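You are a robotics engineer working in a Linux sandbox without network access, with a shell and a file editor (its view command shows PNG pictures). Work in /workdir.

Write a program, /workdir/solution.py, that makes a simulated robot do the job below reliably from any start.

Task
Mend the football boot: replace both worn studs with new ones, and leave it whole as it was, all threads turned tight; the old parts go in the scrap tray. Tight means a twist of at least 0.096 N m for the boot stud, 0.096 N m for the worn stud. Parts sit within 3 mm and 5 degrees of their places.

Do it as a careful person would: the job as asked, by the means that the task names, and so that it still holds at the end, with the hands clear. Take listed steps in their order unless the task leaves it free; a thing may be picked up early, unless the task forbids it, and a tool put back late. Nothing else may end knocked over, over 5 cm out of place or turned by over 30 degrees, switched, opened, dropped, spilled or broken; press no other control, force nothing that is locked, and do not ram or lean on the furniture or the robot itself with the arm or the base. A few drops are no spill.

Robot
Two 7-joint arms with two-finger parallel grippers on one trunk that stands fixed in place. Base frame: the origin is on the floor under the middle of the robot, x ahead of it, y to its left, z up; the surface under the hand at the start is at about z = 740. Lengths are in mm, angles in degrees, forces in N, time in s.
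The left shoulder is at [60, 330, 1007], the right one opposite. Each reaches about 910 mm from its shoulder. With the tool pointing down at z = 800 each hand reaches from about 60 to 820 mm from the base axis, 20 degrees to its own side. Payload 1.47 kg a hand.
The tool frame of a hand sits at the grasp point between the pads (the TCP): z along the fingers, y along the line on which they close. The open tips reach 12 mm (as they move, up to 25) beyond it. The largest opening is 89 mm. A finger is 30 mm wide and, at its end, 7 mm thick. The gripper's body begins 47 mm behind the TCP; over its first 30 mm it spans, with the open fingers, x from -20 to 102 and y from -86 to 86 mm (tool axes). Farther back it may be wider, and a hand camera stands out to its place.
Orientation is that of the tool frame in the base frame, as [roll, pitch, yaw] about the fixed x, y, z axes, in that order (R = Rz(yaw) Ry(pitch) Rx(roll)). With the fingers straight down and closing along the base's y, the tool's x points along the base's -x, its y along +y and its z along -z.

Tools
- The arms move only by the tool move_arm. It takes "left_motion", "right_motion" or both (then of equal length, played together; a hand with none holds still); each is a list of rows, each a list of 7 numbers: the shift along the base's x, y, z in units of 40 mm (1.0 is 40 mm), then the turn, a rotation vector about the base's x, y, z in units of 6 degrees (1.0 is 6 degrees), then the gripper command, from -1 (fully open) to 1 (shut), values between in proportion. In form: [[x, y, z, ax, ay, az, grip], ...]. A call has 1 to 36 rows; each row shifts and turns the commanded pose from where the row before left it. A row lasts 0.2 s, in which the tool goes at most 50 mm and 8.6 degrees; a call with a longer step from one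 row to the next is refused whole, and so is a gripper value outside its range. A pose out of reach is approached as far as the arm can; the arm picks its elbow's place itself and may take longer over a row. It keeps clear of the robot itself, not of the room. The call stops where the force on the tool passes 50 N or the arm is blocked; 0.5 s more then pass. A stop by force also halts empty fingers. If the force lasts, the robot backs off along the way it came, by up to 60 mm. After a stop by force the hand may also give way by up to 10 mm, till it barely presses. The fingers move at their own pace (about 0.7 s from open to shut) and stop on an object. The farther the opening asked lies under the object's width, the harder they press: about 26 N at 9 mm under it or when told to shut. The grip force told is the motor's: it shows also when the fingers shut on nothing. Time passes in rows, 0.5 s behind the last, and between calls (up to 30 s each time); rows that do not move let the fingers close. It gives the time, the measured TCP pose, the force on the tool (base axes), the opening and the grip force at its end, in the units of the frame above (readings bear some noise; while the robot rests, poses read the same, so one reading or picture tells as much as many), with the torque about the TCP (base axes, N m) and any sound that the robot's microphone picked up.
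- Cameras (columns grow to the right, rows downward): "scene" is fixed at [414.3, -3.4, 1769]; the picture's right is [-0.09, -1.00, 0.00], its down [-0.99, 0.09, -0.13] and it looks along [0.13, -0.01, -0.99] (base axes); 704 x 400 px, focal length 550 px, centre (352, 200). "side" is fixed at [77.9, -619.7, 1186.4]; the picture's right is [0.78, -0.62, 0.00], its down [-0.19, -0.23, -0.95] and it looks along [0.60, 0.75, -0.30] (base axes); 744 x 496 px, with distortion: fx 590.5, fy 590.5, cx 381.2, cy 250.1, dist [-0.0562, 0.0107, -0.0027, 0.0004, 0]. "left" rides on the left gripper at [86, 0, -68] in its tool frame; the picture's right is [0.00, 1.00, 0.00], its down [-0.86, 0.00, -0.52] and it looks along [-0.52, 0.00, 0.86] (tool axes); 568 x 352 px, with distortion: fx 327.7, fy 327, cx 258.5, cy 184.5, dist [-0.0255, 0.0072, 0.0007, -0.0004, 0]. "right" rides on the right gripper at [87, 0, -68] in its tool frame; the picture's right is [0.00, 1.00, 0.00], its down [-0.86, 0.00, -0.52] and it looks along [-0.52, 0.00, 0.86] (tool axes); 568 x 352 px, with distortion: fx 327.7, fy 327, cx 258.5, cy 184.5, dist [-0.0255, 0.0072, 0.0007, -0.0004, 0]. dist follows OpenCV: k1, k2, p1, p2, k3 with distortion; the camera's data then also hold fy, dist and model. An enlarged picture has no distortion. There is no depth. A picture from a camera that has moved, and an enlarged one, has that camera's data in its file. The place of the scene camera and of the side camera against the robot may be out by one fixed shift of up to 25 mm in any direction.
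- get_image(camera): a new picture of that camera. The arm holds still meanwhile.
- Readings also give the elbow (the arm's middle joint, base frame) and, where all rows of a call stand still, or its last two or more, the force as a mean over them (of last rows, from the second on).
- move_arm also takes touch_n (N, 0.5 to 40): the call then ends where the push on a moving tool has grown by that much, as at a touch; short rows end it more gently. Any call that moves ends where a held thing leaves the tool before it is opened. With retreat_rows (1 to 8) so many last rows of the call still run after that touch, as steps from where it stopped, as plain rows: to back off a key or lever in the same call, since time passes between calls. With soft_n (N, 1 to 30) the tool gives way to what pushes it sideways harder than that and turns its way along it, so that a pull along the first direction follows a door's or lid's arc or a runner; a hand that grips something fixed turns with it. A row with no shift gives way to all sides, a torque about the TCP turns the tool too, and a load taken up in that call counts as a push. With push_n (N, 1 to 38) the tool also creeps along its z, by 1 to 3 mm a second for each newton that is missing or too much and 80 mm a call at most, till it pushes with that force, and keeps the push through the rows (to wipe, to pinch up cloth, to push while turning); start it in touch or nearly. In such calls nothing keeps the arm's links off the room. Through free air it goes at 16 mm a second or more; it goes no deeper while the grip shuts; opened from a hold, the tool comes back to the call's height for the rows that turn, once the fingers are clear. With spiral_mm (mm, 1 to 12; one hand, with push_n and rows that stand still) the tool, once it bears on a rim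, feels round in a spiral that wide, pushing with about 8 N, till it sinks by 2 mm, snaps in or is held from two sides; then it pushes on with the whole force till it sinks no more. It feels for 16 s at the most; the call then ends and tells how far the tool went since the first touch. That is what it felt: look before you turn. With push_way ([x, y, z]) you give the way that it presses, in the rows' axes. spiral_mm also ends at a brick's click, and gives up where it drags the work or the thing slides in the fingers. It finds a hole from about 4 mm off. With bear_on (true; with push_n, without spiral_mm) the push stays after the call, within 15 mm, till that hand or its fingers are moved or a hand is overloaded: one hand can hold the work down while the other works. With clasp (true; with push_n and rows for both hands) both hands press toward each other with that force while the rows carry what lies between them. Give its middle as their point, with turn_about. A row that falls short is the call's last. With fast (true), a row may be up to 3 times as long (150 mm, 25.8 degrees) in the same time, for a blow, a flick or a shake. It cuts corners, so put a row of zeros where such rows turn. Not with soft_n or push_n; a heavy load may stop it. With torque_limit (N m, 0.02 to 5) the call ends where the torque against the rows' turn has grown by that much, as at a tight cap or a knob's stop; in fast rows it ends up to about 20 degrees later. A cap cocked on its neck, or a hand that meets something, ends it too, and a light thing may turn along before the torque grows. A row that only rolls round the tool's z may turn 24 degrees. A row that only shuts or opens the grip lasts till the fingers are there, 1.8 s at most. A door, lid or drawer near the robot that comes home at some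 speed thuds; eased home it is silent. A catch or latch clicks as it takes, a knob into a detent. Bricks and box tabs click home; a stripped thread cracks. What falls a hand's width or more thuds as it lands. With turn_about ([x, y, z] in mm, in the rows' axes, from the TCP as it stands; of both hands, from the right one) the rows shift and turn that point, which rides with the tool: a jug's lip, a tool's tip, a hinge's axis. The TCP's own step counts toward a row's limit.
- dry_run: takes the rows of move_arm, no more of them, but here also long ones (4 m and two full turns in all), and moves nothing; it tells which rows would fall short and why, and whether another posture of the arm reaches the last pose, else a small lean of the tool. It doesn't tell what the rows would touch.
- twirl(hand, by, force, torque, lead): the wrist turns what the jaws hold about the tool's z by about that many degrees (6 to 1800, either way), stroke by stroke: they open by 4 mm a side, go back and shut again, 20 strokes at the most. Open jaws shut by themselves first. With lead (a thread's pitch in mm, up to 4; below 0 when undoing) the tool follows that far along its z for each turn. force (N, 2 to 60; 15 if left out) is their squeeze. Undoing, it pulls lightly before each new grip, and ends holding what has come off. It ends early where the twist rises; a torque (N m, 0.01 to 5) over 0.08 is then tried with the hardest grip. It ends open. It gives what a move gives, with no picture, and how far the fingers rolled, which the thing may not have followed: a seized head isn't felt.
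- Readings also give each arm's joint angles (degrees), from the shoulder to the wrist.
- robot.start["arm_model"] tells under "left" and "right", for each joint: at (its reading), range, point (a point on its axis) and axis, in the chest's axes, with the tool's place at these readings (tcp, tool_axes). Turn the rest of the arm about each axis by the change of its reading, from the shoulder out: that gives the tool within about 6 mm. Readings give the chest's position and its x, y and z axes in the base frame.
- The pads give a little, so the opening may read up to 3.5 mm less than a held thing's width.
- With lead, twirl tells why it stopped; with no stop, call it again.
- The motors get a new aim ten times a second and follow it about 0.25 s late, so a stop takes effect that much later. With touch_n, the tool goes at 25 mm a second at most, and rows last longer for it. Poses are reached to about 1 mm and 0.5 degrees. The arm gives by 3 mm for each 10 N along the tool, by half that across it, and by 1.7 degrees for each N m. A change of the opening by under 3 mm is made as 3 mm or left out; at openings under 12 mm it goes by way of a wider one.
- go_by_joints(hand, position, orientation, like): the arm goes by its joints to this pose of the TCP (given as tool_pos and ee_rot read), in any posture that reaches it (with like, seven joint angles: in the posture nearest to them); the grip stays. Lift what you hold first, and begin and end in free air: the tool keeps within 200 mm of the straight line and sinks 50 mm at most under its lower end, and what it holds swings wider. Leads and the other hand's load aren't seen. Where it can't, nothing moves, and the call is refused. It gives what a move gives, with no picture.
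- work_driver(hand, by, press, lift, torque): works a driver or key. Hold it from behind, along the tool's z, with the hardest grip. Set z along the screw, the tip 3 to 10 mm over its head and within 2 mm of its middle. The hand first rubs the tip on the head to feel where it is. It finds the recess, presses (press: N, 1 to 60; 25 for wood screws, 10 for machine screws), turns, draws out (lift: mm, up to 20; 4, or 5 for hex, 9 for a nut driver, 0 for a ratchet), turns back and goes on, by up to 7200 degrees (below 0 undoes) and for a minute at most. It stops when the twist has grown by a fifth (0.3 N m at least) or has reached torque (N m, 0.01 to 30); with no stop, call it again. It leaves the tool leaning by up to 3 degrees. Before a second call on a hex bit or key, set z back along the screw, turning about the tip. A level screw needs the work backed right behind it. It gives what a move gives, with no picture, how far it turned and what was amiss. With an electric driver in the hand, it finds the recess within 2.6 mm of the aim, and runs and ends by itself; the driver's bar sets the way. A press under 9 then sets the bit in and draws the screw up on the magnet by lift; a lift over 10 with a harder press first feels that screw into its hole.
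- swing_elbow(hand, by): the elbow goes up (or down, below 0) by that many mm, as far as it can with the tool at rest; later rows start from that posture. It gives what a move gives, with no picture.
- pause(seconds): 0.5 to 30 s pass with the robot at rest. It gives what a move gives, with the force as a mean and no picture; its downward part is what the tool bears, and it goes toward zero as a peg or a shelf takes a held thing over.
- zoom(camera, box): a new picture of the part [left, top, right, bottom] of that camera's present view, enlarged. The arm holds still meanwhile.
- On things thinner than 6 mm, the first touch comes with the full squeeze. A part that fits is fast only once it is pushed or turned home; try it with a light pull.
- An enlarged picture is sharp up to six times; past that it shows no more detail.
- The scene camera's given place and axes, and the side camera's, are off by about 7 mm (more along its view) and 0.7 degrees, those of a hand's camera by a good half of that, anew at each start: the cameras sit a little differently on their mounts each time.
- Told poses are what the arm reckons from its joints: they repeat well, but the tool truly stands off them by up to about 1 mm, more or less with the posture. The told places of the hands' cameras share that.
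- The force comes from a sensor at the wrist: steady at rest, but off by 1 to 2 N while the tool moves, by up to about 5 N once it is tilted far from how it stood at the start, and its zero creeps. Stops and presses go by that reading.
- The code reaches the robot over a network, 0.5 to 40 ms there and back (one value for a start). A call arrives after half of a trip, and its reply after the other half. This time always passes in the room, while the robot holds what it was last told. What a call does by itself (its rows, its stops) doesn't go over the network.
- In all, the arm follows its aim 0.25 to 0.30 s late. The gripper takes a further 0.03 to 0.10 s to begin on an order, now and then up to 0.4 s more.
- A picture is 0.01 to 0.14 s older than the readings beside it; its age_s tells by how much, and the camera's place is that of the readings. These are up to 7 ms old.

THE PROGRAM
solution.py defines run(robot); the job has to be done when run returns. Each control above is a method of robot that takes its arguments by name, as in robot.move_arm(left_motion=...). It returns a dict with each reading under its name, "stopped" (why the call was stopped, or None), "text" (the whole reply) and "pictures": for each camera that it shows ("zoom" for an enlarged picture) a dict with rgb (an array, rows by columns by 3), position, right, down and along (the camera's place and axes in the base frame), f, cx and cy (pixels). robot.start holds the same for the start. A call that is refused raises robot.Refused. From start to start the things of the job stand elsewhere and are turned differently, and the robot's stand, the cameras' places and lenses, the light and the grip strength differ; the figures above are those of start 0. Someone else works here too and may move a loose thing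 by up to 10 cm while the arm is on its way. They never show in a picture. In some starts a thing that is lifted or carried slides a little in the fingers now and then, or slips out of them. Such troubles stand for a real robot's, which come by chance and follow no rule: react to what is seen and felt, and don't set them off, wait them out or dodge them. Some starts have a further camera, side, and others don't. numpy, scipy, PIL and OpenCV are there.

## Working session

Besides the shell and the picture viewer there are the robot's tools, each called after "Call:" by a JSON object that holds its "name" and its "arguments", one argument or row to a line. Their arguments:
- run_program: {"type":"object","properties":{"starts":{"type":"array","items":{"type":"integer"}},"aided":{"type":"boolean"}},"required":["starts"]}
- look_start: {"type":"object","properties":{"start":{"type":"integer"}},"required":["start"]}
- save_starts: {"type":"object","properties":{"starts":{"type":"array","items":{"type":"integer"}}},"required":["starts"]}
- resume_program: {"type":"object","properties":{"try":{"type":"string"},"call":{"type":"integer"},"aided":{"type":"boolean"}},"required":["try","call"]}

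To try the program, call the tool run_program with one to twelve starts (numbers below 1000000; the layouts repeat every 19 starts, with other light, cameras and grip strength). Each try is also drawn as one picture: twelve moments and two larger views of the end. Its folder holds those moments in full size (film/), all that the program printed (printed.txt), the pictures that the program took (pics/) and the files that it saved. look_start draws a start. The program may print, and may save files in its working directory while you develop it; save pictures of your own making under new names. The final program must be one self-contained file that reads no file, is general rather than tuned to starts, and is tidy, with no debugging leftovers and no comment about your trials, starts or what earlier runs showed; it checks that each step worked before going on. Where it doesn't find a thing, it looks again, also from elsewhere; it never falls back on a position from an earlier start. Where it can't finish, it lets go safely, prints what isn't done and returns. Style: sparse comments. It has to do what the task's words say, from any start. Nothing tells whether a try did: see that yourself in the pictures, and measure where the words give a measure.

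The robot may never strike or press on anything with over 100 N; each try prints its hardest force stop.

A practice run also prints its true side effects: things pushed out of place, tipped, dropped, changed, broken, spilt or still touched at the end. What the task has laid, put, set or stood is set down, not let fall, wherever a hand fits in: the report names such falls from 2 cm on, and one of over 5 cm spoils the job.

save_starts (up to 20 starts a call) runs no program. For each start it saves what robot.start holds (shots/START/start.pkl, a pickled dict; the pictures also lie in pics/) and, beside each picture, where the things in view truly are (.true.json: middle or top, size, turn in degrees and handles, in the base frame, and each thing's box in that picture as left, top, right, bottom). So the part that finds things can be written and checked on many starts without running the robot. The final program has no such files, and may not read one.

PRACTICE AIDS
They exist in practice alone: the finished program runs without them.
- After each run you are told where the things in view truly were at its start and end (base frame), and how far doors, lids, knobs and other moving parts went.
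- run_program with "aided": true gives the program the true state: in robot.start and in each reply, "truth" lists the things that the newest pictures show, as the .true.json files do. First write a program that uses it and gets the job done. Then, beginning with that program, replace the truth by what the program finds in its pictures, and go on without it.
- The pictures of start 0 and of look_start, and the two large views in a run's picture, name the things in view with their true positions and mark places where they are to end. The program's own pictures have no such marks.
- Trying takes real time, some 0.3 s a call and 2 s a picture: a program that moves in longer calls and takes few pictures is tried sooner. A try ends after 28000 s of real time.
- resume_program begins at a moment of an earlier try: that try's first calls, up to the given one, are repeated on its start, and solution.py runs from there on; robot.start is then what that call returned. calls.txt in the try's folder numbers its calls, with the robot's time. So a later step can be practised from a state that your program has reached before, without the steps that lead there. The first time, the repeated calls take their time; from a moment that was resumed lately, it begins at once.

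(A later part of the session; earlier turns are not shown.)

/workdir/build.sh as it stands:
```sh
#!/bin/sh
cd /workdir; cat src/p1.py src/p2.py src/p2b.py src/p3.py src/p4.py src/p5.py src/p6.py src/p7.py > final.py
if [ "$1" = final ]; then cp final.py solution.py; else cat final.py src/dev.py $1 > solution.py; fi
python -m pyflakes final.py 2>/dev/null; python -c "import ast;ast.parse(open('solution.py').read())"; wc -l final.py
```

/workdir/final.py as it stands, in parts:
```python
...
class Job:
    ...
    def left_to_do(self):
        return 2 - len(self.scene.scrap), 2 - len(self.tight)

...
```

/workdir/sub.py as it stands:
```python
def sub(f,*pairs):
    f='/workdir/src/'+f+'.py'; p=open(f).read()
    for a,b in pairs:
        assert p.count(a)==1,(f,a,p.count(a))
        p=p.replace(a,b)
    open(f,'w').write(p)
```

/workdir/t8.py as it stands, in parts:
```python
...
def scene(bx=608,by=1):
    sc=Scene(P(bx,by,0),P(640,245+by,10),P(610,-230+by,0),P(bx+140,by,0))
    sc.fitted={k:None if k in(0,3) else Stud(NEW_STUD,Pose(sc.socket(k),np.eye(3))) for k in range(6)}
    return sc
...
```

View /workdir/v/a.png

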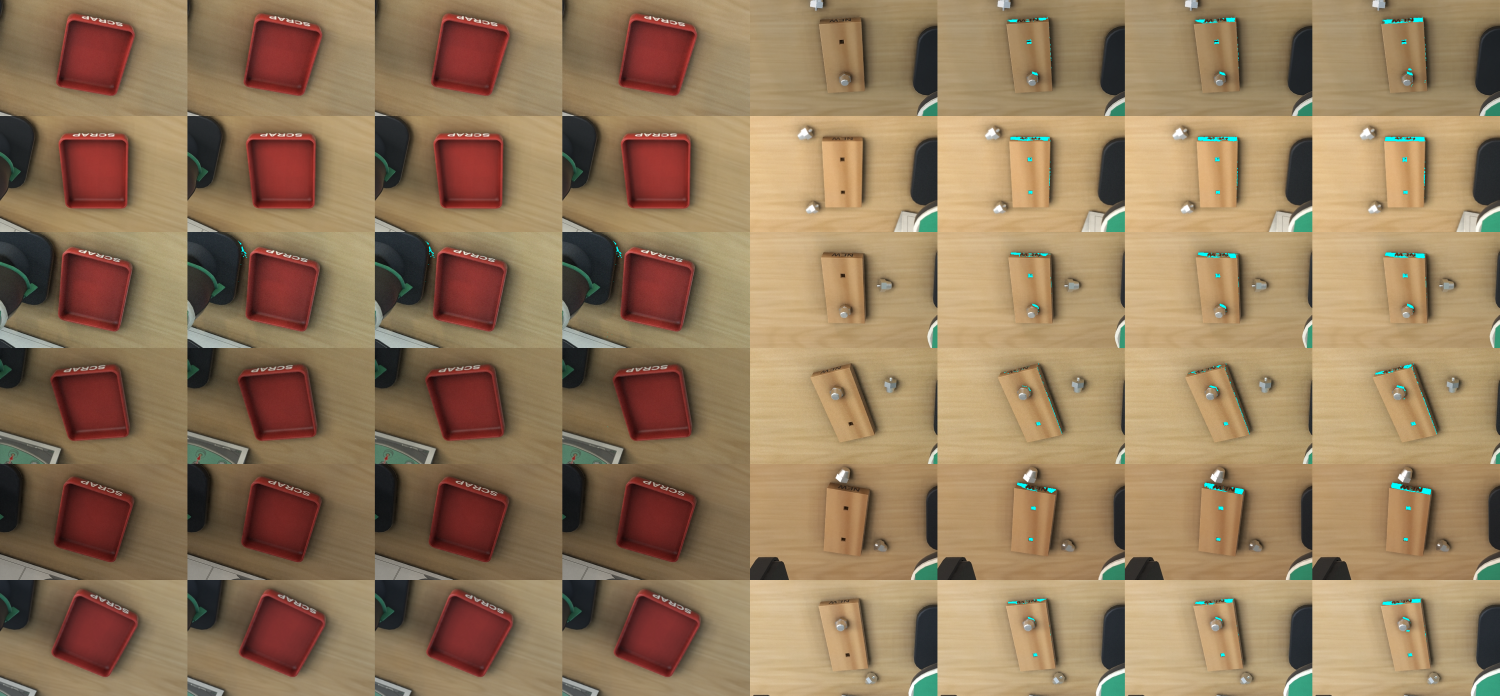

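```bash
cd /workdir && python - <<'E'
from sub import sub
sub('p7',("while any(self.left_to_do()) and patience:","while any(self.left_to_do()) and patience > 0:"),
("""                self.scene.failed_grasps += [self.last_grasp] if self.last_grasp else []
""","""                if self.last_grasp:
                    self.scene.failed_grasps.append(self.last_grasp)
                else:
                    patience -= 2
"""))
E
./build.sh final; cmp final.py solution.py && echo same; awk 'length>120{print FNR": "length}' solution.py; grep -n -i -E "open\(|pickle|truth|debug|trial|start [0-9]|imwrite|print\(" solution.py; sed -n '/def work/,$p' solution.py; python - <<'E'
import ast,re,builtins,symtable
src=open('/workdir/solution.py').read(); ns={}; exec(compile(src,'solution.py','exec'),ns)
def walk(t):
    for s in t.get_symbols():
        if s.is_global() and s.is_referenced() and s.get_name() not in ns and not hasattr(builtins,s.get_name()): print('undefined',s.get_name(),t.get_name())
        if t.get_type()=='function' and s.is_local() and not s.is_referenced() and not s.is_parameter() and s.get_name()!='_' and not any(s.get_name() in [x.get_name() for x in c.get_symbols()] for c in t.get_children()): print('unused',s.get_name(),t.get_name())
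    for c in t.get_children(): walk(c)
walk(symtable.symtable(src,'s','exec'))
E
grep -h -E "^\[.*(REFUSED|meet the other|leant on)" runs/030_*/log.txt | wc -l; cp solution.py solution_final_031.py
```

```text
1565 final.py
same
1542:                print(f"Setback: {setback}")
1564:    print(f"Not done: {to_scrap} worn studs to scrap, {to_fit} new studs to fit." if to_scrap or to_fit else
    def work(self):
        """Take step after step, each from a fresh look, for as long as they lead somewhere."""
        patience, fewest = PATIENCE, sum(self.left_to_do())
        while any(self.left_to_do()) and patience > 0:
            patience, self.last_grasp = patience - 1, None
            try:
                self.let_go()
                if not self.sockets:
                    self.get_ready()
                self.survey()
                self.inspect_sockets()
                self.next_step()
                if not any(self.left_to_do()):
                    self.look_in_tray(self.nearest_first(self.scene.tray.p)[0])
            except Setback as setback:
                print(f"Setback: {setback}")
                if self.last_grasp:
                    self.scene.failed_grasps.append(self.last_grasp)
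                else:
                    patience -= 2
            if sum(self.left_to_do()) < fewest:
                patience, fewest = PATIENCE, sum(self.left_to_do())

    def withdraw(self):
        for _ in range(3):
            with suppress(Setback):
                self.let_go()
                return self.park_both()


def run(robot):
    job = Job(robot)
    try:
        job.work()
    finally:
        job.withdraw()
    to_scrap, to_fit = job.left_to_do()
    print(f"Not done: {to_scrap} worn studs to scrap, {to_fit} new studs to fit." if to_scrap or to_fit else
          "Both studs are replaced and tight; the worn ones lie in the tray.")
undefined box top
unused other __init__
unused sharp __init__
unused tilt resting_stances
unused roll resting_stances
unused rise resting_stances
unused backdrop fit_mount
unused starts fit_mount
unused grip look_at_grip
unused above socket_lookouts
unused aside socket_lookouts
unused across closing_lines
unused least grasp_options
unused room grasp_options
unused view find_worn_sockets
unused hand inspect_sockets
unused sight look_again
unused obstacles put_on_table
unused fitted next_step
0
```

Call:
{"name": "run_program", "arguments": {
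  "starts": [113,114,115,116,117,118,119,120,121,122,123,124]
}}

```text
start 113: the program ran to its end; ended at 1292 s after 430 calls; force stops 0; side effects: none; picture: runs/031_start113/film.png
truly, at the start (base frame, mm): boot stud middle [581.0, -375.0, 749.0], turned -174.0 degrees; boot stud middle [680.0, -2.0, 899.0], turned -90.0 degrees; boot stud middle [627.0, -127.0, 899.0], turned -90.0 degrees; boot stud middle [637.0, -282.0, 749.0], turned -10.0 degrees; boot stud middle [634.0, -183.0, 899.0], turned -90.0 degrees; boot stud middle [690.0, -183.0, 899.0], turned -90.0 degrees; worn stud middle [637.0, -2.0, 896.0], turned -90.0 degrees; worn stud middle [689.0, -127.0, 896.0], turned -90.0 degrees; scrap tray top [660.0, 195.0, 744.0], turned -111.0 degrees; football boot middle [658.0, -99.0, 816.0], turned -90.0 degrees
truly, at the end (base frame, mm): boot stud middle [689.0, -127.0, 899.0], turned -61.0 degrees; boot stud middle [679.0, -2.0, 899.0], turned -90.0 degrees; boot stud middle [627.0, -126.0, 899.0], turned -90.0 degrees; boot stud middle [636.0, -1.0, 899.0], turned 30.0 degrees; boot stud middle [633.0, -182.0, 899.0], turned -90.0 degrees; boot stud middle [689.0, -183.0, 899.0], turned -90.0 degrees; worn stud middle [685.0, 184.0, 753.0], turned 40.0 degrees; worn stud middle [640.0, 202.0, 753.0], turned 110.0 degrees; scrap tray top [662.0, 195.0, 744.0], turned -111.0 degrees; football boot middle [658.0, -99.0, 816.0], turned -90.0 degrees; stud block middle [667.0, -337.0, 749.0], turned -98.0 degrees; scrap tray middle [662.0, 195.0, 752.0], turned -111.0 degrees
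Both studs are replaced and tight; the worn ones lie in the tray.

start 114: the program ran to its end; ended at 1220 s after 396 calls; force stops 0; side effects: none; picture: runs/031_start114/film.png
truly, at the start (base frame, mm): boot stud middle [647.0, -283.0, 749.0], turned -146.0 degrees; boot stud middle [629.0, 98.0, 899.0], turned -90.0 degrees; boot stud middle [577.0, -27.0, 899.0], turned -90.0 degrees; boot stud middle [638.0, -168.0, 748.0], turned -4.0 degrees; boot stud middle [584.0, -83.0, 899.0], turned -90.0 degrees; boot stud middle [640.0, -83.0, 899.0], turned -90.0 degrees; worn stud middle [586.0, 98.0, 896.0], turned -90.0 degrees; worn stud middle [639.0, -27.0, 896.0], turned -90.0 degrees; scrap tray top [635.0, 245.0, 744.0], turned -120.0 degrees; stud block middle [619.0, -227.0, 749.0], turned -94.0 degrees; football boot middle [608.0, 1.0, 816.0], turned -90.0 degrees
truly, at the end (base frame, mm): boot stud middle [639.0, -27.0, 899.0], turned -46.0 degrees; boot stud middle [629.0, 98.0, 899.0], turned -90.0 degrees; boot stud middle [577.0, -27.0, 899.0], turned -90.0 degrees; boot stud middle [586.0, 98.0, 899.0], turned 15.0 degrees; boot stud middle [584.0, -83.0, 899.0], turned -90.0 degrees; boot stud middle [640.0, -83.0, 899.0], turned -90.0 degrees; worn stud middle [655.0, 234.0, 753.0], turned -163.0 degrees; worn stud middle [614.0, 258.0, 753.0], turned -151.0 degrees; scrap tray top [636.0, 245.0, 744.0], turned -120.0 degrees; stud block middle [619.0, -227.0, 749.0], turned -94.0 degrees; scrap tray middle [636.0, 245.0, 752.0], turned -120.0 degrees; football boot middle [608.0, 1.0, 816.0], turned -90.0 degrees
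Both studs are replaced and tight; the worn ones lie in the tray.

start 115: the program ran to its end; ended at 1295 s after 423 calls; force stops 0; side effects: none; picture: runs/031_start115/film.png
truly, at the start (base frame, mm): boot stud middle [712.0, -246.0, 749.0], turned -73.0 degrees; boot stud middle [679.0, 48.0, 899.0], turned -90.0 degrees; boot stud middle [627.0, -77.0, 899.0], turned -90.0 degrees; boot stud middle [581.0, -288.0, 748.0], turned -119.0 degrees; boot stud middle [634.0, -133.0, 899.0], turned -90.0 degrees; boot stud middle [690.0, -133.0, 899.0], turned -90.0 degrees; worn stud middle [636.0, 48.0, 896.0], turned -90.0 degrees; worn stud middle [689.0, -77.0, 896.0], turned -90.0 degrees; scrap tray top [649.0, 202.0, 744.0], turned -91.0 degrees
truly, at the end (base frame, mm): boot stud middle [636.0, 48.0, 899.0], turned 90.0 degrees; boot stud middle [679.0, 48.0, 899.0], turned -90.0 degrees; boot stud middle [627.0, -77.0, 899.0], turned -90.0 degrees; boot stud middle [689.0, -77.0, 899.0], turned 89.0 degrees; boot stud middle [634.0, -133.0, 899.0], turned -90.0 degrees; boot stud middle [690.0, -133.0, 899.0], turned -90.0 degrees; worn stud middle [623.0, 202.0, 753.0], turned -120.0 degrees; worn stud middle [671.0, 201.0, 753.0], turned -50.0 degrees; scrap tray top [649.0, 202.0, 744.0], turned -91.0 degrees; stud block middle [661.0, -295.0, 749.0], turned -102.0 degrees; scrap tray middle [649.0, 202.0, 752.0], turned -91.0 degrees; football boot middle [658.0, -49.0, 816.0], turned -90.0 degrees
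Both studs are replaced and tight; the worn ones lie in the tray.

start 116: the program ran to its end; ended at 1067 s after 301 calls; force stops 0; side effects: none; picture: runs/031_start116/film.png
truly, at the start (base frame, mm): boot stud middle [572.0, -234.0, 764.0], turned 96.0 degrees; boot stud middle [629.0, 98.0, 899.0], turned -90.0 degrees; boot stud middle [577.0, -27.0, 899.0], turned -90.0 degrees; boot stud middle [688.0, -192.0, 749.0], turned 51.0 degrees; boot stud middle [584.0, -83.0, 899.0], turned -90.0 degrees; boot stud middle [640.0, -83.0, 899.0], turned -90.0 degrees; worn stud middle [586.0, 98.0, 896.0], turned -90.0 degrees; worn stud middle [639.0, -27.0, 896.0], turned -90.0 degrees; scrap tray top [634.0, 242.0, 744.0], turned -98.0 degrees; football boot middle [608.0, 1.0, 816.0], turned -90.0 degrees; stud block middle [602.0, -231.0, 749.0], turned -84.0 degrees
truly, at the end (base frame, mm): boot stud middle [639.0, -27.0, 899.0], turned -178.0 degrees; boot stud middle [629.0, 98.0, 899.0], turned -90.0 degrees; boot stud middle [577.0, -27.0, 899.0], turned -90.0 degrees; boot stud middle [586.0, 98.0, 899.0], turned 153.0 degrees; boot stud middle [584.0, -83.0, 899.0], turned -90.0 degrees; boot stud middle [640.0, -83.0, 899.0], turned -90.0 degrees; worn stud middle [610.0, 245.0, 753.0], turned 58.0 degrees; worn stud middle [659.0, 238.0, 753.0], turned 50.0 degrees; scrap tray top [636.0, 241.0, 744.0], turned -98.0 degrees; stud block middle [602.0, -231.0, 749.0], turned -84.0 degrees; scrap tray middle [636.0, 241.0, 752.0], turned -98.0 degrees; football boot middle [608.0, 1.0, 816.0], turned -90.0 degrees
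Both studs are replaced and tight; the worn ones lie in the tray.

start 117: the program ran to its end; ended at 1172 s after 350 calls; force stops 0; side effects: none; picture: runs/031_start117/film.png
truly, at the start (base frame, mm): boot stud middle [628.0, -230.0, 764.0], turned 90.0 degrees; boot stud middle [679.0, 98.0, 899.0], turned -90.0 degrees; boot stud middle [627.0, -27.0, 899.0], turned -90.0 degrees; boot stud middle [728.0, -197.0, 751.0], turned -164.0 degrees; boot stud middle [634.0, -83.0, 899.0], turned -90.0 degrees; boot stud middle [690.0, -83.0, 899.0], turned -90.0 degrees; worn stud middle [636.0, 98.0, 896.0], turned -90.0 degrees; worn stud middle [689.0, -27.0, 896.0], turned -90.0 degrees; scrap tray top [722.0, 261.0, 744.0], turned -94.0 degrees; football boot middle [658.0, 1.0, 816.0], turned -90.0 degrees
truly, at the end (base frame, mm): boot stud middle [689.0, -27.0, 899.0], turned -29.0 degrees; boot stud middle [679.0, 98.0, 899.0], turned -90.0 degrees; boot stud middle [627.0, -27.0, 899.0], turned -90.0 degrees; boot stud middle [636.0, 98.0, 899.0], turned -76.0 degrees; boot stud middle [634.0, -83.0, 899.0], turned -90.0 degrees; boot stud middle [690.0, -83.0, 899.0], turned -90.0 degrees; worn stud middle [702.0, 261.0, 753.0], turned 60.0 degrees; worn stud middle [749.0, 260.0, 753.0], turned -150.0 degrees; scrap tray top [723.0, 261.0, 744.0], turned -94.0 degrees; stud block middle [658.0, -230.0, 749.0], turned -90.0 degrees; scrap tray middle [723.0, 261.0, 752.0], turned -94.0 degrees; football boot middle [658.0, 1.0, 816.0], turned -90.0 degrees
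Both studs are replaced and tight; the worn ones lie in the tray.

start 118: the program ran to its end; ended at 1181 s after 352 calls; force stops 0; side effects: none; picture: runs/031_start118/film.png
truly, at the start (base frame, mm): boot stud middle [587.0, -300.0, 751.0], turned 58.0 degrees; boot stud middle [630.0, 98.0, 899.0], turned -90.0 degrees; boot stud middle [577.0, -27.0, 899.0], turned -90.0 degrees; boot stud middle [629.0, -196.0, 749.0], turned -174.0 degrees; boot stud middle [584.0, -83.0, 899.0], turned -90.0 degrees; boot stud middle [640.0, -83.0, 899.0], turned -90.0 degrees; worn stud middle [587.0, 98.0, 896.0], turned -90.0 degrees; worn stud middle [639.0, -27.0, 896.0], turned -90.0 degrees; scrap tray top [668.0, 209.0, 744.0], turned -92.0 degrees; football boot middle [608.0, 1.0, 816.0], turned -90.0 degrees
truly, at the end (base frame, mm): boot stud middle [639.0, -27.0, 899.0], turned 141.0 degrees; boot stud middle [629.0, 98.0, 899.0], turned -90.0 degrees; boot stud middle [577.0, -27.0, 899.0], turned -90.0 degrees; boot stud middle [586.0, 98.0, 899.0], turned 178.0 degrees; boot stud middle [585.0, -83.0, 899.0], turned -90.0 degrees; boot stud middle [641.0, -83.0, 899.0], turned -90.0 degrees; worn stud middle [649.0, 210.0, 753.0], turned 58.0 degrees; worn stud middle [692.0, 207.0, 753.0], turned -110.0 degrees; scrap tray top [669.0, 209.0, 744.0], turned -92.0 degrees; stud block middle [600.0, -257.0, 749.0], turned -78.0 degrees; scrap tray middle [669.0, 209.0, 752.0], turned -92.0 degrees; football boot middle [608.0, 1.0, 816.0], turned -90.0 degrees
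Both studs are replaced and tight; the worn ones lie in the tray.

start 119: the program ran to its end; ended at 1523 s after 543 calls; force stops 0; side effects: none; picture: runs/031_start119/film.png
truly, at the start (base frame, mm): boot stud middle [597.0, -199.0, 749.0], turned -155.0 degrees; boot stud middle [679.0, 48.0, 899.0], turned -90.0 degrees; boot stud middle [627.0, -77.0, 899.0], turned -90.0 degrees; boot stud middle [743.0, -298.0, 749.0], turned -57.0 degrees; boot stud middle [634.0, -133.0, 899.0], turned -90.0 degrees; boot stud middle [690.0, -133.0, 899.0], turned -90.0 degrees; worn stud middle [636.0, 48.0, 896.0], turned -90.0 degrees; worn stud middle [689.0, -77.0, 896.0], turned -90.0 degrees; scrap tray top [689.0, 226.0, 744.0], turned -68.0 degrees
truly, at the end (base frame, mm): boot stud middle [637.0, 48.0, 899.0], turned -62.0 degrees; boot stud middle [680.0, 48.0, 899.0], turned -90.0 degrees; boot stud middle [627.0, -76.0, 899.0], turned -90.0 degrees; boot stud middle [689.0, -77.0, 899.0], turned 133.0 degrees; boot stud middle [634.0, -132.0, 899.0], turned -90.0 degrees; boot stud middle [690.0, -133.0, 899.0], turned -90.0 degrees; worn stud middle [668.0, 215.0, 753.0], turned -101.0 degrees; worn stud middle [710.0, 236.0, 753.0], turned -49.0 degrees; scrap tray top [690.0, 226.0, 744.0], turned -68.0 degrees; stud block middle [658.0, -279.0, 749.0], turned -89.0 degrees; scrap tray middle [690.0, 226.0, 752.0], turned -68.0 degrees; football boot middle [658.0, -49.0, 816.0], turned -90.0 degrees
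Setback: a stud slipped from the right hand
Setback: a stud slipped from the left hand
Both studs are replaced and tight; the worn ones lie in the tray.

start 120: the program ran to its end; ended at 1034 s after 297 calls; force stops 0; side effects: none; picture: runs/031_start120/film.png
truly, at the start (base frame, mm): boot stud middle [638.0, -243.0, 749.0], turned -155.0 degrees; boot stud middle [679.0, 148.0, 899.0], turned -90.0 degrees; boot stud middle [627.0, 23.0, 899.0], turned -90.0 degrees; boot stud middle [688.0, -184.0, 764.0], turned 91.0 degrees; boot stud middle [634.0, -33.0, 899.0], turned -90.0 degrees; boot stud middle [690.0, -33.0, 899.0], turned -90.0 degrees; worn stud middle [636.0, 148.0, 896.0], turned -90.0 degrees; worn stud middle [689.0, 23.0, 896.0], turned -90.0 degrees; scrap tray top [634.0, 314.0, 744.0], turned -109.0 degrees; football boot middle [658.0, 51.0, 816.0], turned -90.0 degrees; scrap tray middle [634.0, 314.0, 752.0], turned -109.0 degrees
truly, at the end (base frame, mm): boot stud middle [636.0, 148.0, 899.0], turned -46.0 degrees; boot stud middle [679.0, 148.0, 899.0], turned -90.0 degrees; boot stud middle [627.0, 23.0, 899.0], turned -90.0 degrees; boot stud middle [689.0, 23.0, 899.0], turned -61.0 degrees; boot stud middle [634.0, -33.0, 899.0], turned -90.0 degrees; boot stud middle [690.0, -33.0, 899.0], turned -90.0 degrees; worn stud middle [656.0, 307.0, 753.0], turned -149.0 degrees; worn stud middle [615.0, 321.0, 753.0], turned 40.0 degrees; scrap tray top [635.0, 314.0, 744.0], turned -109.0 degrees; scrap tray middle [635.0, 314.0, 752.0], turned -109.0 degrees; stud block middle [658.0, -185.0, 749.0], turned -89.0 degrees; football boot middle [658.0, 51.0, 816.0], turned -90.0 degrees
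Both studs are replaced and tight; the worn ones lie in the tray.

start 121: the program ran to its end; ended at 1054 s after 302 calls; force stops 0; side effects: none; picture: runs/031_start121/film.png
truly, at the start (base frame, mm): boot stud middle [540.0, -193.0, 749.0], turned 90.0 degrees; boot stud middle [680.0, 148.0, 899.0], turned -90.0 degrees; boot stud middle [627.0, 23.0, 899.0], turned -90.0 degrees; boot stud middle [682.0, -201.0, 764.0], turned 84.0 degrees; boot stud middle [634.0, -33.0, 899.0], turned -90.0 degrees; boot stud middle [690.0, -33.0, 899.0], turned -90.0 degrees; worn stud middle [637.0, 148.0, 896.0], turned -90.0 degrees; worn stud middle [689.0, 23.0, 896.0], turned -90.0 degrees; scrap tray top [695.0, 310.0, 744.0], turned -116.0 degrees
truly, at the end (base frame, mm): boot stud middle [636.0, 148.0, 899.0], turned 141.0 degrees; boot stud middle [679.0, 148.0, 899.0], turned -90.0 degrees; boot stud middle [627.0, 23.0, 899.0], turned -90.0 degrees; boot stud middle [689.0, 23.0, 899.0], turned -58.0 degrees; boot stud middle [634.0, -33.0, 899.0], turned -90.0 degrees; boot stud middle [690.0, -33.0, 899.0], turned -90.0 degrees; worn stud middle [716.0, 301.0, 753.0], turned -150.0 degrees; worn stud middle [677.0, 319.0, 753.0], turned 39.0 degrees; scrap tray top [697.0, 310.0, 744.0], turned -116.0 degrees; stud block middle [652.0, -197.0, 749.0], turned -96.0 degrees; football boot middle [658.0, 51.0, 816.0], turned -90.0 degrees; scrap tray middle [697.0, 310.0, 752.0], turned -116.0 degrees
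Both studs are replaced and tight; the worn ones lie in the tray.

start 122: the program ran to its end; ended at 1108 s after 298 calls; force stops 0; side effects: none; picture: runs/031_start122/film.png
truly, at the start (base frame, mm): boot stud middle [600.0, -144.0, 751.0], turned 2.0 degrees; boot stud middle [629.0, 148.0, 899.0], turned -90.0 degrees; boot stud middle [577.0, 23.0, 899.0], turned -90.0 degrees; boot stud middle [519.0, -166.0, 749.0], turned -114.0 degrees; boot stud middle [584.0, -33.0, 899.0], turned -90.0 degrees; boot stud middle [640.0, -33.0, 899.0], turned -90.0 degrees; worn stud middle [586.0, 148.0, 896.0], turned -90.0 degrees; worn stud middle [639.0, 23.0, 896.0], turned -90.0 degrees; scrap tray top [584.0, 292.0, 744.0], turned -84.0 degrees
truly, at the end (base frame, mm): boot stud middle [638.0, 23.0, 899.0], turned 91.0 degrees; boot stud middle [629.0, 148.0, 899.0], turned -90.0 degrees; boot stud middle [576.0, 24.0, 899.0], turned -90.0 degrees; boot stud middle [586.0, 149.0, 899.0], turned -134.0 degrees; boot stud middle [583.0, -32.0, 899.0], turned -90.0 degrees; boot stud middle [639.0, -33.0, 899.0], turned -90.0 degrees; worn stud middle [563.0, 287.0, 753.0], turned 119.0 degrees; worn stud middle [607.0, 291.0, 753.0], turned -101.0 degrees; scrap tray top [584.0, 292.0, 744.0], turned -84.0 degrees; scrap tray middle [584.0, 292.0, 752.0], turned -84.0 degrees; stud block middle [609.0, -184.0, 749.0], turned -89.0 degrees; football boot middle [608.0, 51.0, 816.0], turned -90.0 degrees
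Both studs are replaced and tight; the worn ones lie in the tray.

start 123: the program ran to its end; ended at 1125 s after 342 calls; force stops 0; side effects: none; picture: runs/031_start123/film.png
truly, at the start (base frame, mm): boot stud middle [612.0, -284.0, 749.0], turned 2.0 degrees; boot stud middle [629.0, 98.0, 899.0], turned -90.0 degrees; boot stud middle [577.0, -27.0, 899.0], turned -90.0 degrees; boot stud middle [492.0, -190.0, 748.0], turned 125.0 degrees; boot stud middle [584.0, -83.0, 899.0], turned -90.0 degrees; boot stud middle [640.0, -83.0, 899.0], turned -90.0 degrees; worn stud middle [586.0, 98.0, 896.0], turned -90.0 degrees; worn stud middle [639.0, -27.0, 896.0], turned -90.0 degrees; scrap tray top [605.0, 245.0, 744.0], turned -108.0 degrees
truly, at the end (base frame, mm): boot stud middle [639.0, -27.0, 899.0], turned 166.0 degrees; boot stud middle [630.0, 98.0, 899.0], turned -90.0 degrees; boot stud middle [577.0, -27.0, 899.0], turned -90.0 degrees; boot stud middle [587.0, 98.0, 899.0], turned -125.0 degrees; boot stud middle [584.0, -83.0, 899.0], turned -90.0 degrees; boot stud middle [640.0, -83.0, 899.0], turned -90.0 degrees; worn stud middle [627.0, 236.0, 753.0], turned -141.0 degrees; worn stud middle [586.0, 249.0, 753.0], turned 50.0 degrees; scrap tray top [606.0, 245.0, 744.0], turned -108.0 degrees; scrap tray middle [606.0, 245.0, 752.0], turned -108.0 degrees; stud block middle [609.0, -228.0, 749.0], turned -88.0 degrees; football boot middle [608.0, 1.0, 816.0], turned -90.0 degrees
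Both studs are replaced and tight; the worn ones lie in the tray.

start 124: the program ran to its end; ended at 1069 s after 304 calls; force stops 0; side effects: none; picture: runs/031_start124/film.png
truly, at the start (base frame, mm): boot stud middle [499.0, -252.0, 749.0], turned -90.0 degrees; boot stud middle [629.0, 98.0, 899.0], turned -90.0 degrees; boot stud middle [577.0, -27.0, 899.0], turned -90.0 degrees; boot stud middle [638.0, -237.0, 764.0], turned 100.0 degrees; boot stud middle [584.0, -83.0, 899.0], turned -90.0 degrees; boot stud middle [640.0, -83.0, 899.0], turned -90.0 degrees; worn stud middle [586.0, 98.0, 896.0], turned -90.0 degrees; worn stud middle [639.0, -27.0, 896.0], turned -90.0 degrees; scrap tray top [607.0, 263.0, 744.0], turned -95.0 degrees; football boot middle [608.0, 1.0, 816.0], turned -90.0 degrees
truly, at the end (base frame, mm): boot stud middle [586.0, 98.0, 899.0], turned -30.0 degrees; boot stud middle [629.0, 98.0, 899.0], turned -90.0 degrees; boot stud middle [577.0, -27.0, 899.0], turned -90.0 degrees; boot stud middle [639.0, -27.0, 899.0], turned -166.0 degrees; boot stud middle [584.0, -83.0, 899.0], turned -90.0 degrees; boot stud middle [640.0, -83.0, 899.0], turned -90.0 degrees; worn stud middle [585.0, 262.0, 753.0], turned 58.0 degrees; worn stud middle [631.0, 258.0, 753.0], turned -110.0 degrees; scrap tray top [608.0, 263.0, 744.0], turned -95.0 degrees; scrap tray middle [608.0, 263.0, 752.0], turned -95.0 degrees; stud block middle [609.0, -242.0, 749.0], turned -80.0 degrees; football boot middle [608.0, 1.0, 816.0], turned -90.0 degrees
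Both studs are replaced and tight; the worn ones lie in the tray.
```

```bash
cd /workdir && cmp solution.py solution_final_031.py && echo same && wc -l solution.py && python -c "import ast;ast.parse(open('solution.py').read());print('ok')" && grep -nE "open\(|np\.load|pickle|imwrite|imread|truth" solution.py; ls runs | tail -14; for d in runs/031_start*; do echo "== $d"; tail -n 4 $d/printed.txt; done
```

```text
same
1565 solution.py
ok
030_start112
030_start92
031_start113
031_start114
031_start115
031_start116
031_start117
031_start118
031_start119
031_start120
031_start121
031_start122
031_start123
031_start124
== runs/031_start113
Both studs are replaced and tight; the worn ones lie in the tray.
== runs/031_start114
Both studs are replaced and tight; the worn ones lie in the tray.
== runs/031_start115
Both studs are replaced and tight; the worn ones lie in the tray.
== runs/031_start116
Both studs are replaced and tight; the worn ones lie in the tray.
== runs/031_start117
Both studs are replaced and tight; the worn ones lie in the tray.
== runs/031_start118
Both studs are replaced and tight; the worn ones lie in the tray.
== runs/031_start119
Setback: a stud slipped from the right hand
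Setback: a stud slipped from the left hand
Both studs are replaced and tight; the worn ones lie in the tray.
== runs/031_start120
Both studs are replaced and tight; the worn ones lie in the tray.
== runs/031_start121
Both studs are replaced and tight; the worn ones lie in the tray.
== runs/031_start122
Both studs are replaced and tight; the worn ones lie in the tray.
== runs/031_start123
Both studs are replaced and tight; the worn ones lie in the tray.
== runs/031_start124
Both studs are replaced and tight; the worn ones lie in the tray.
```

View /workdir/runs/031_start119/film.png

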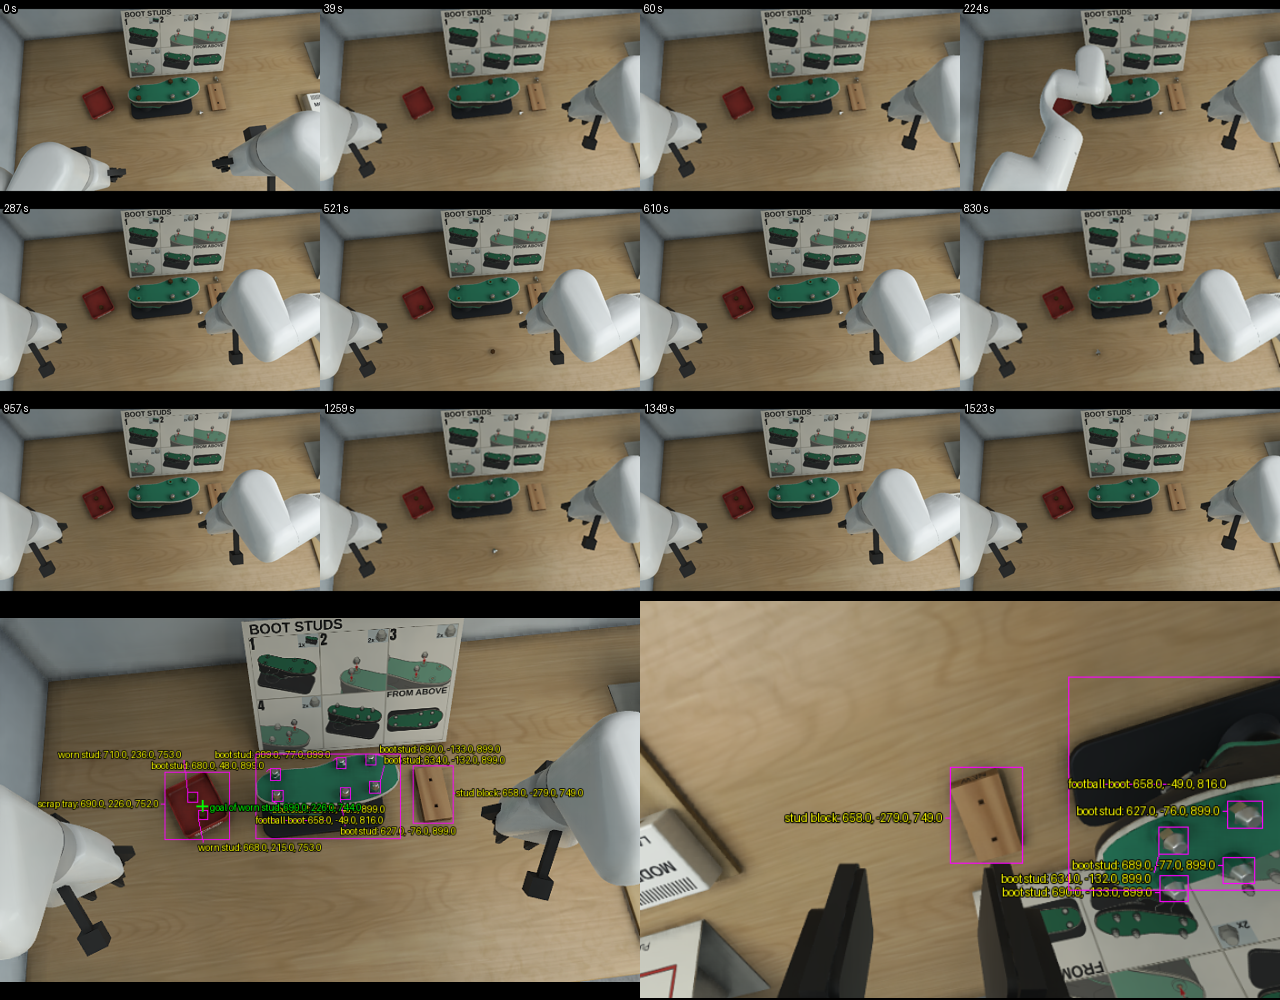

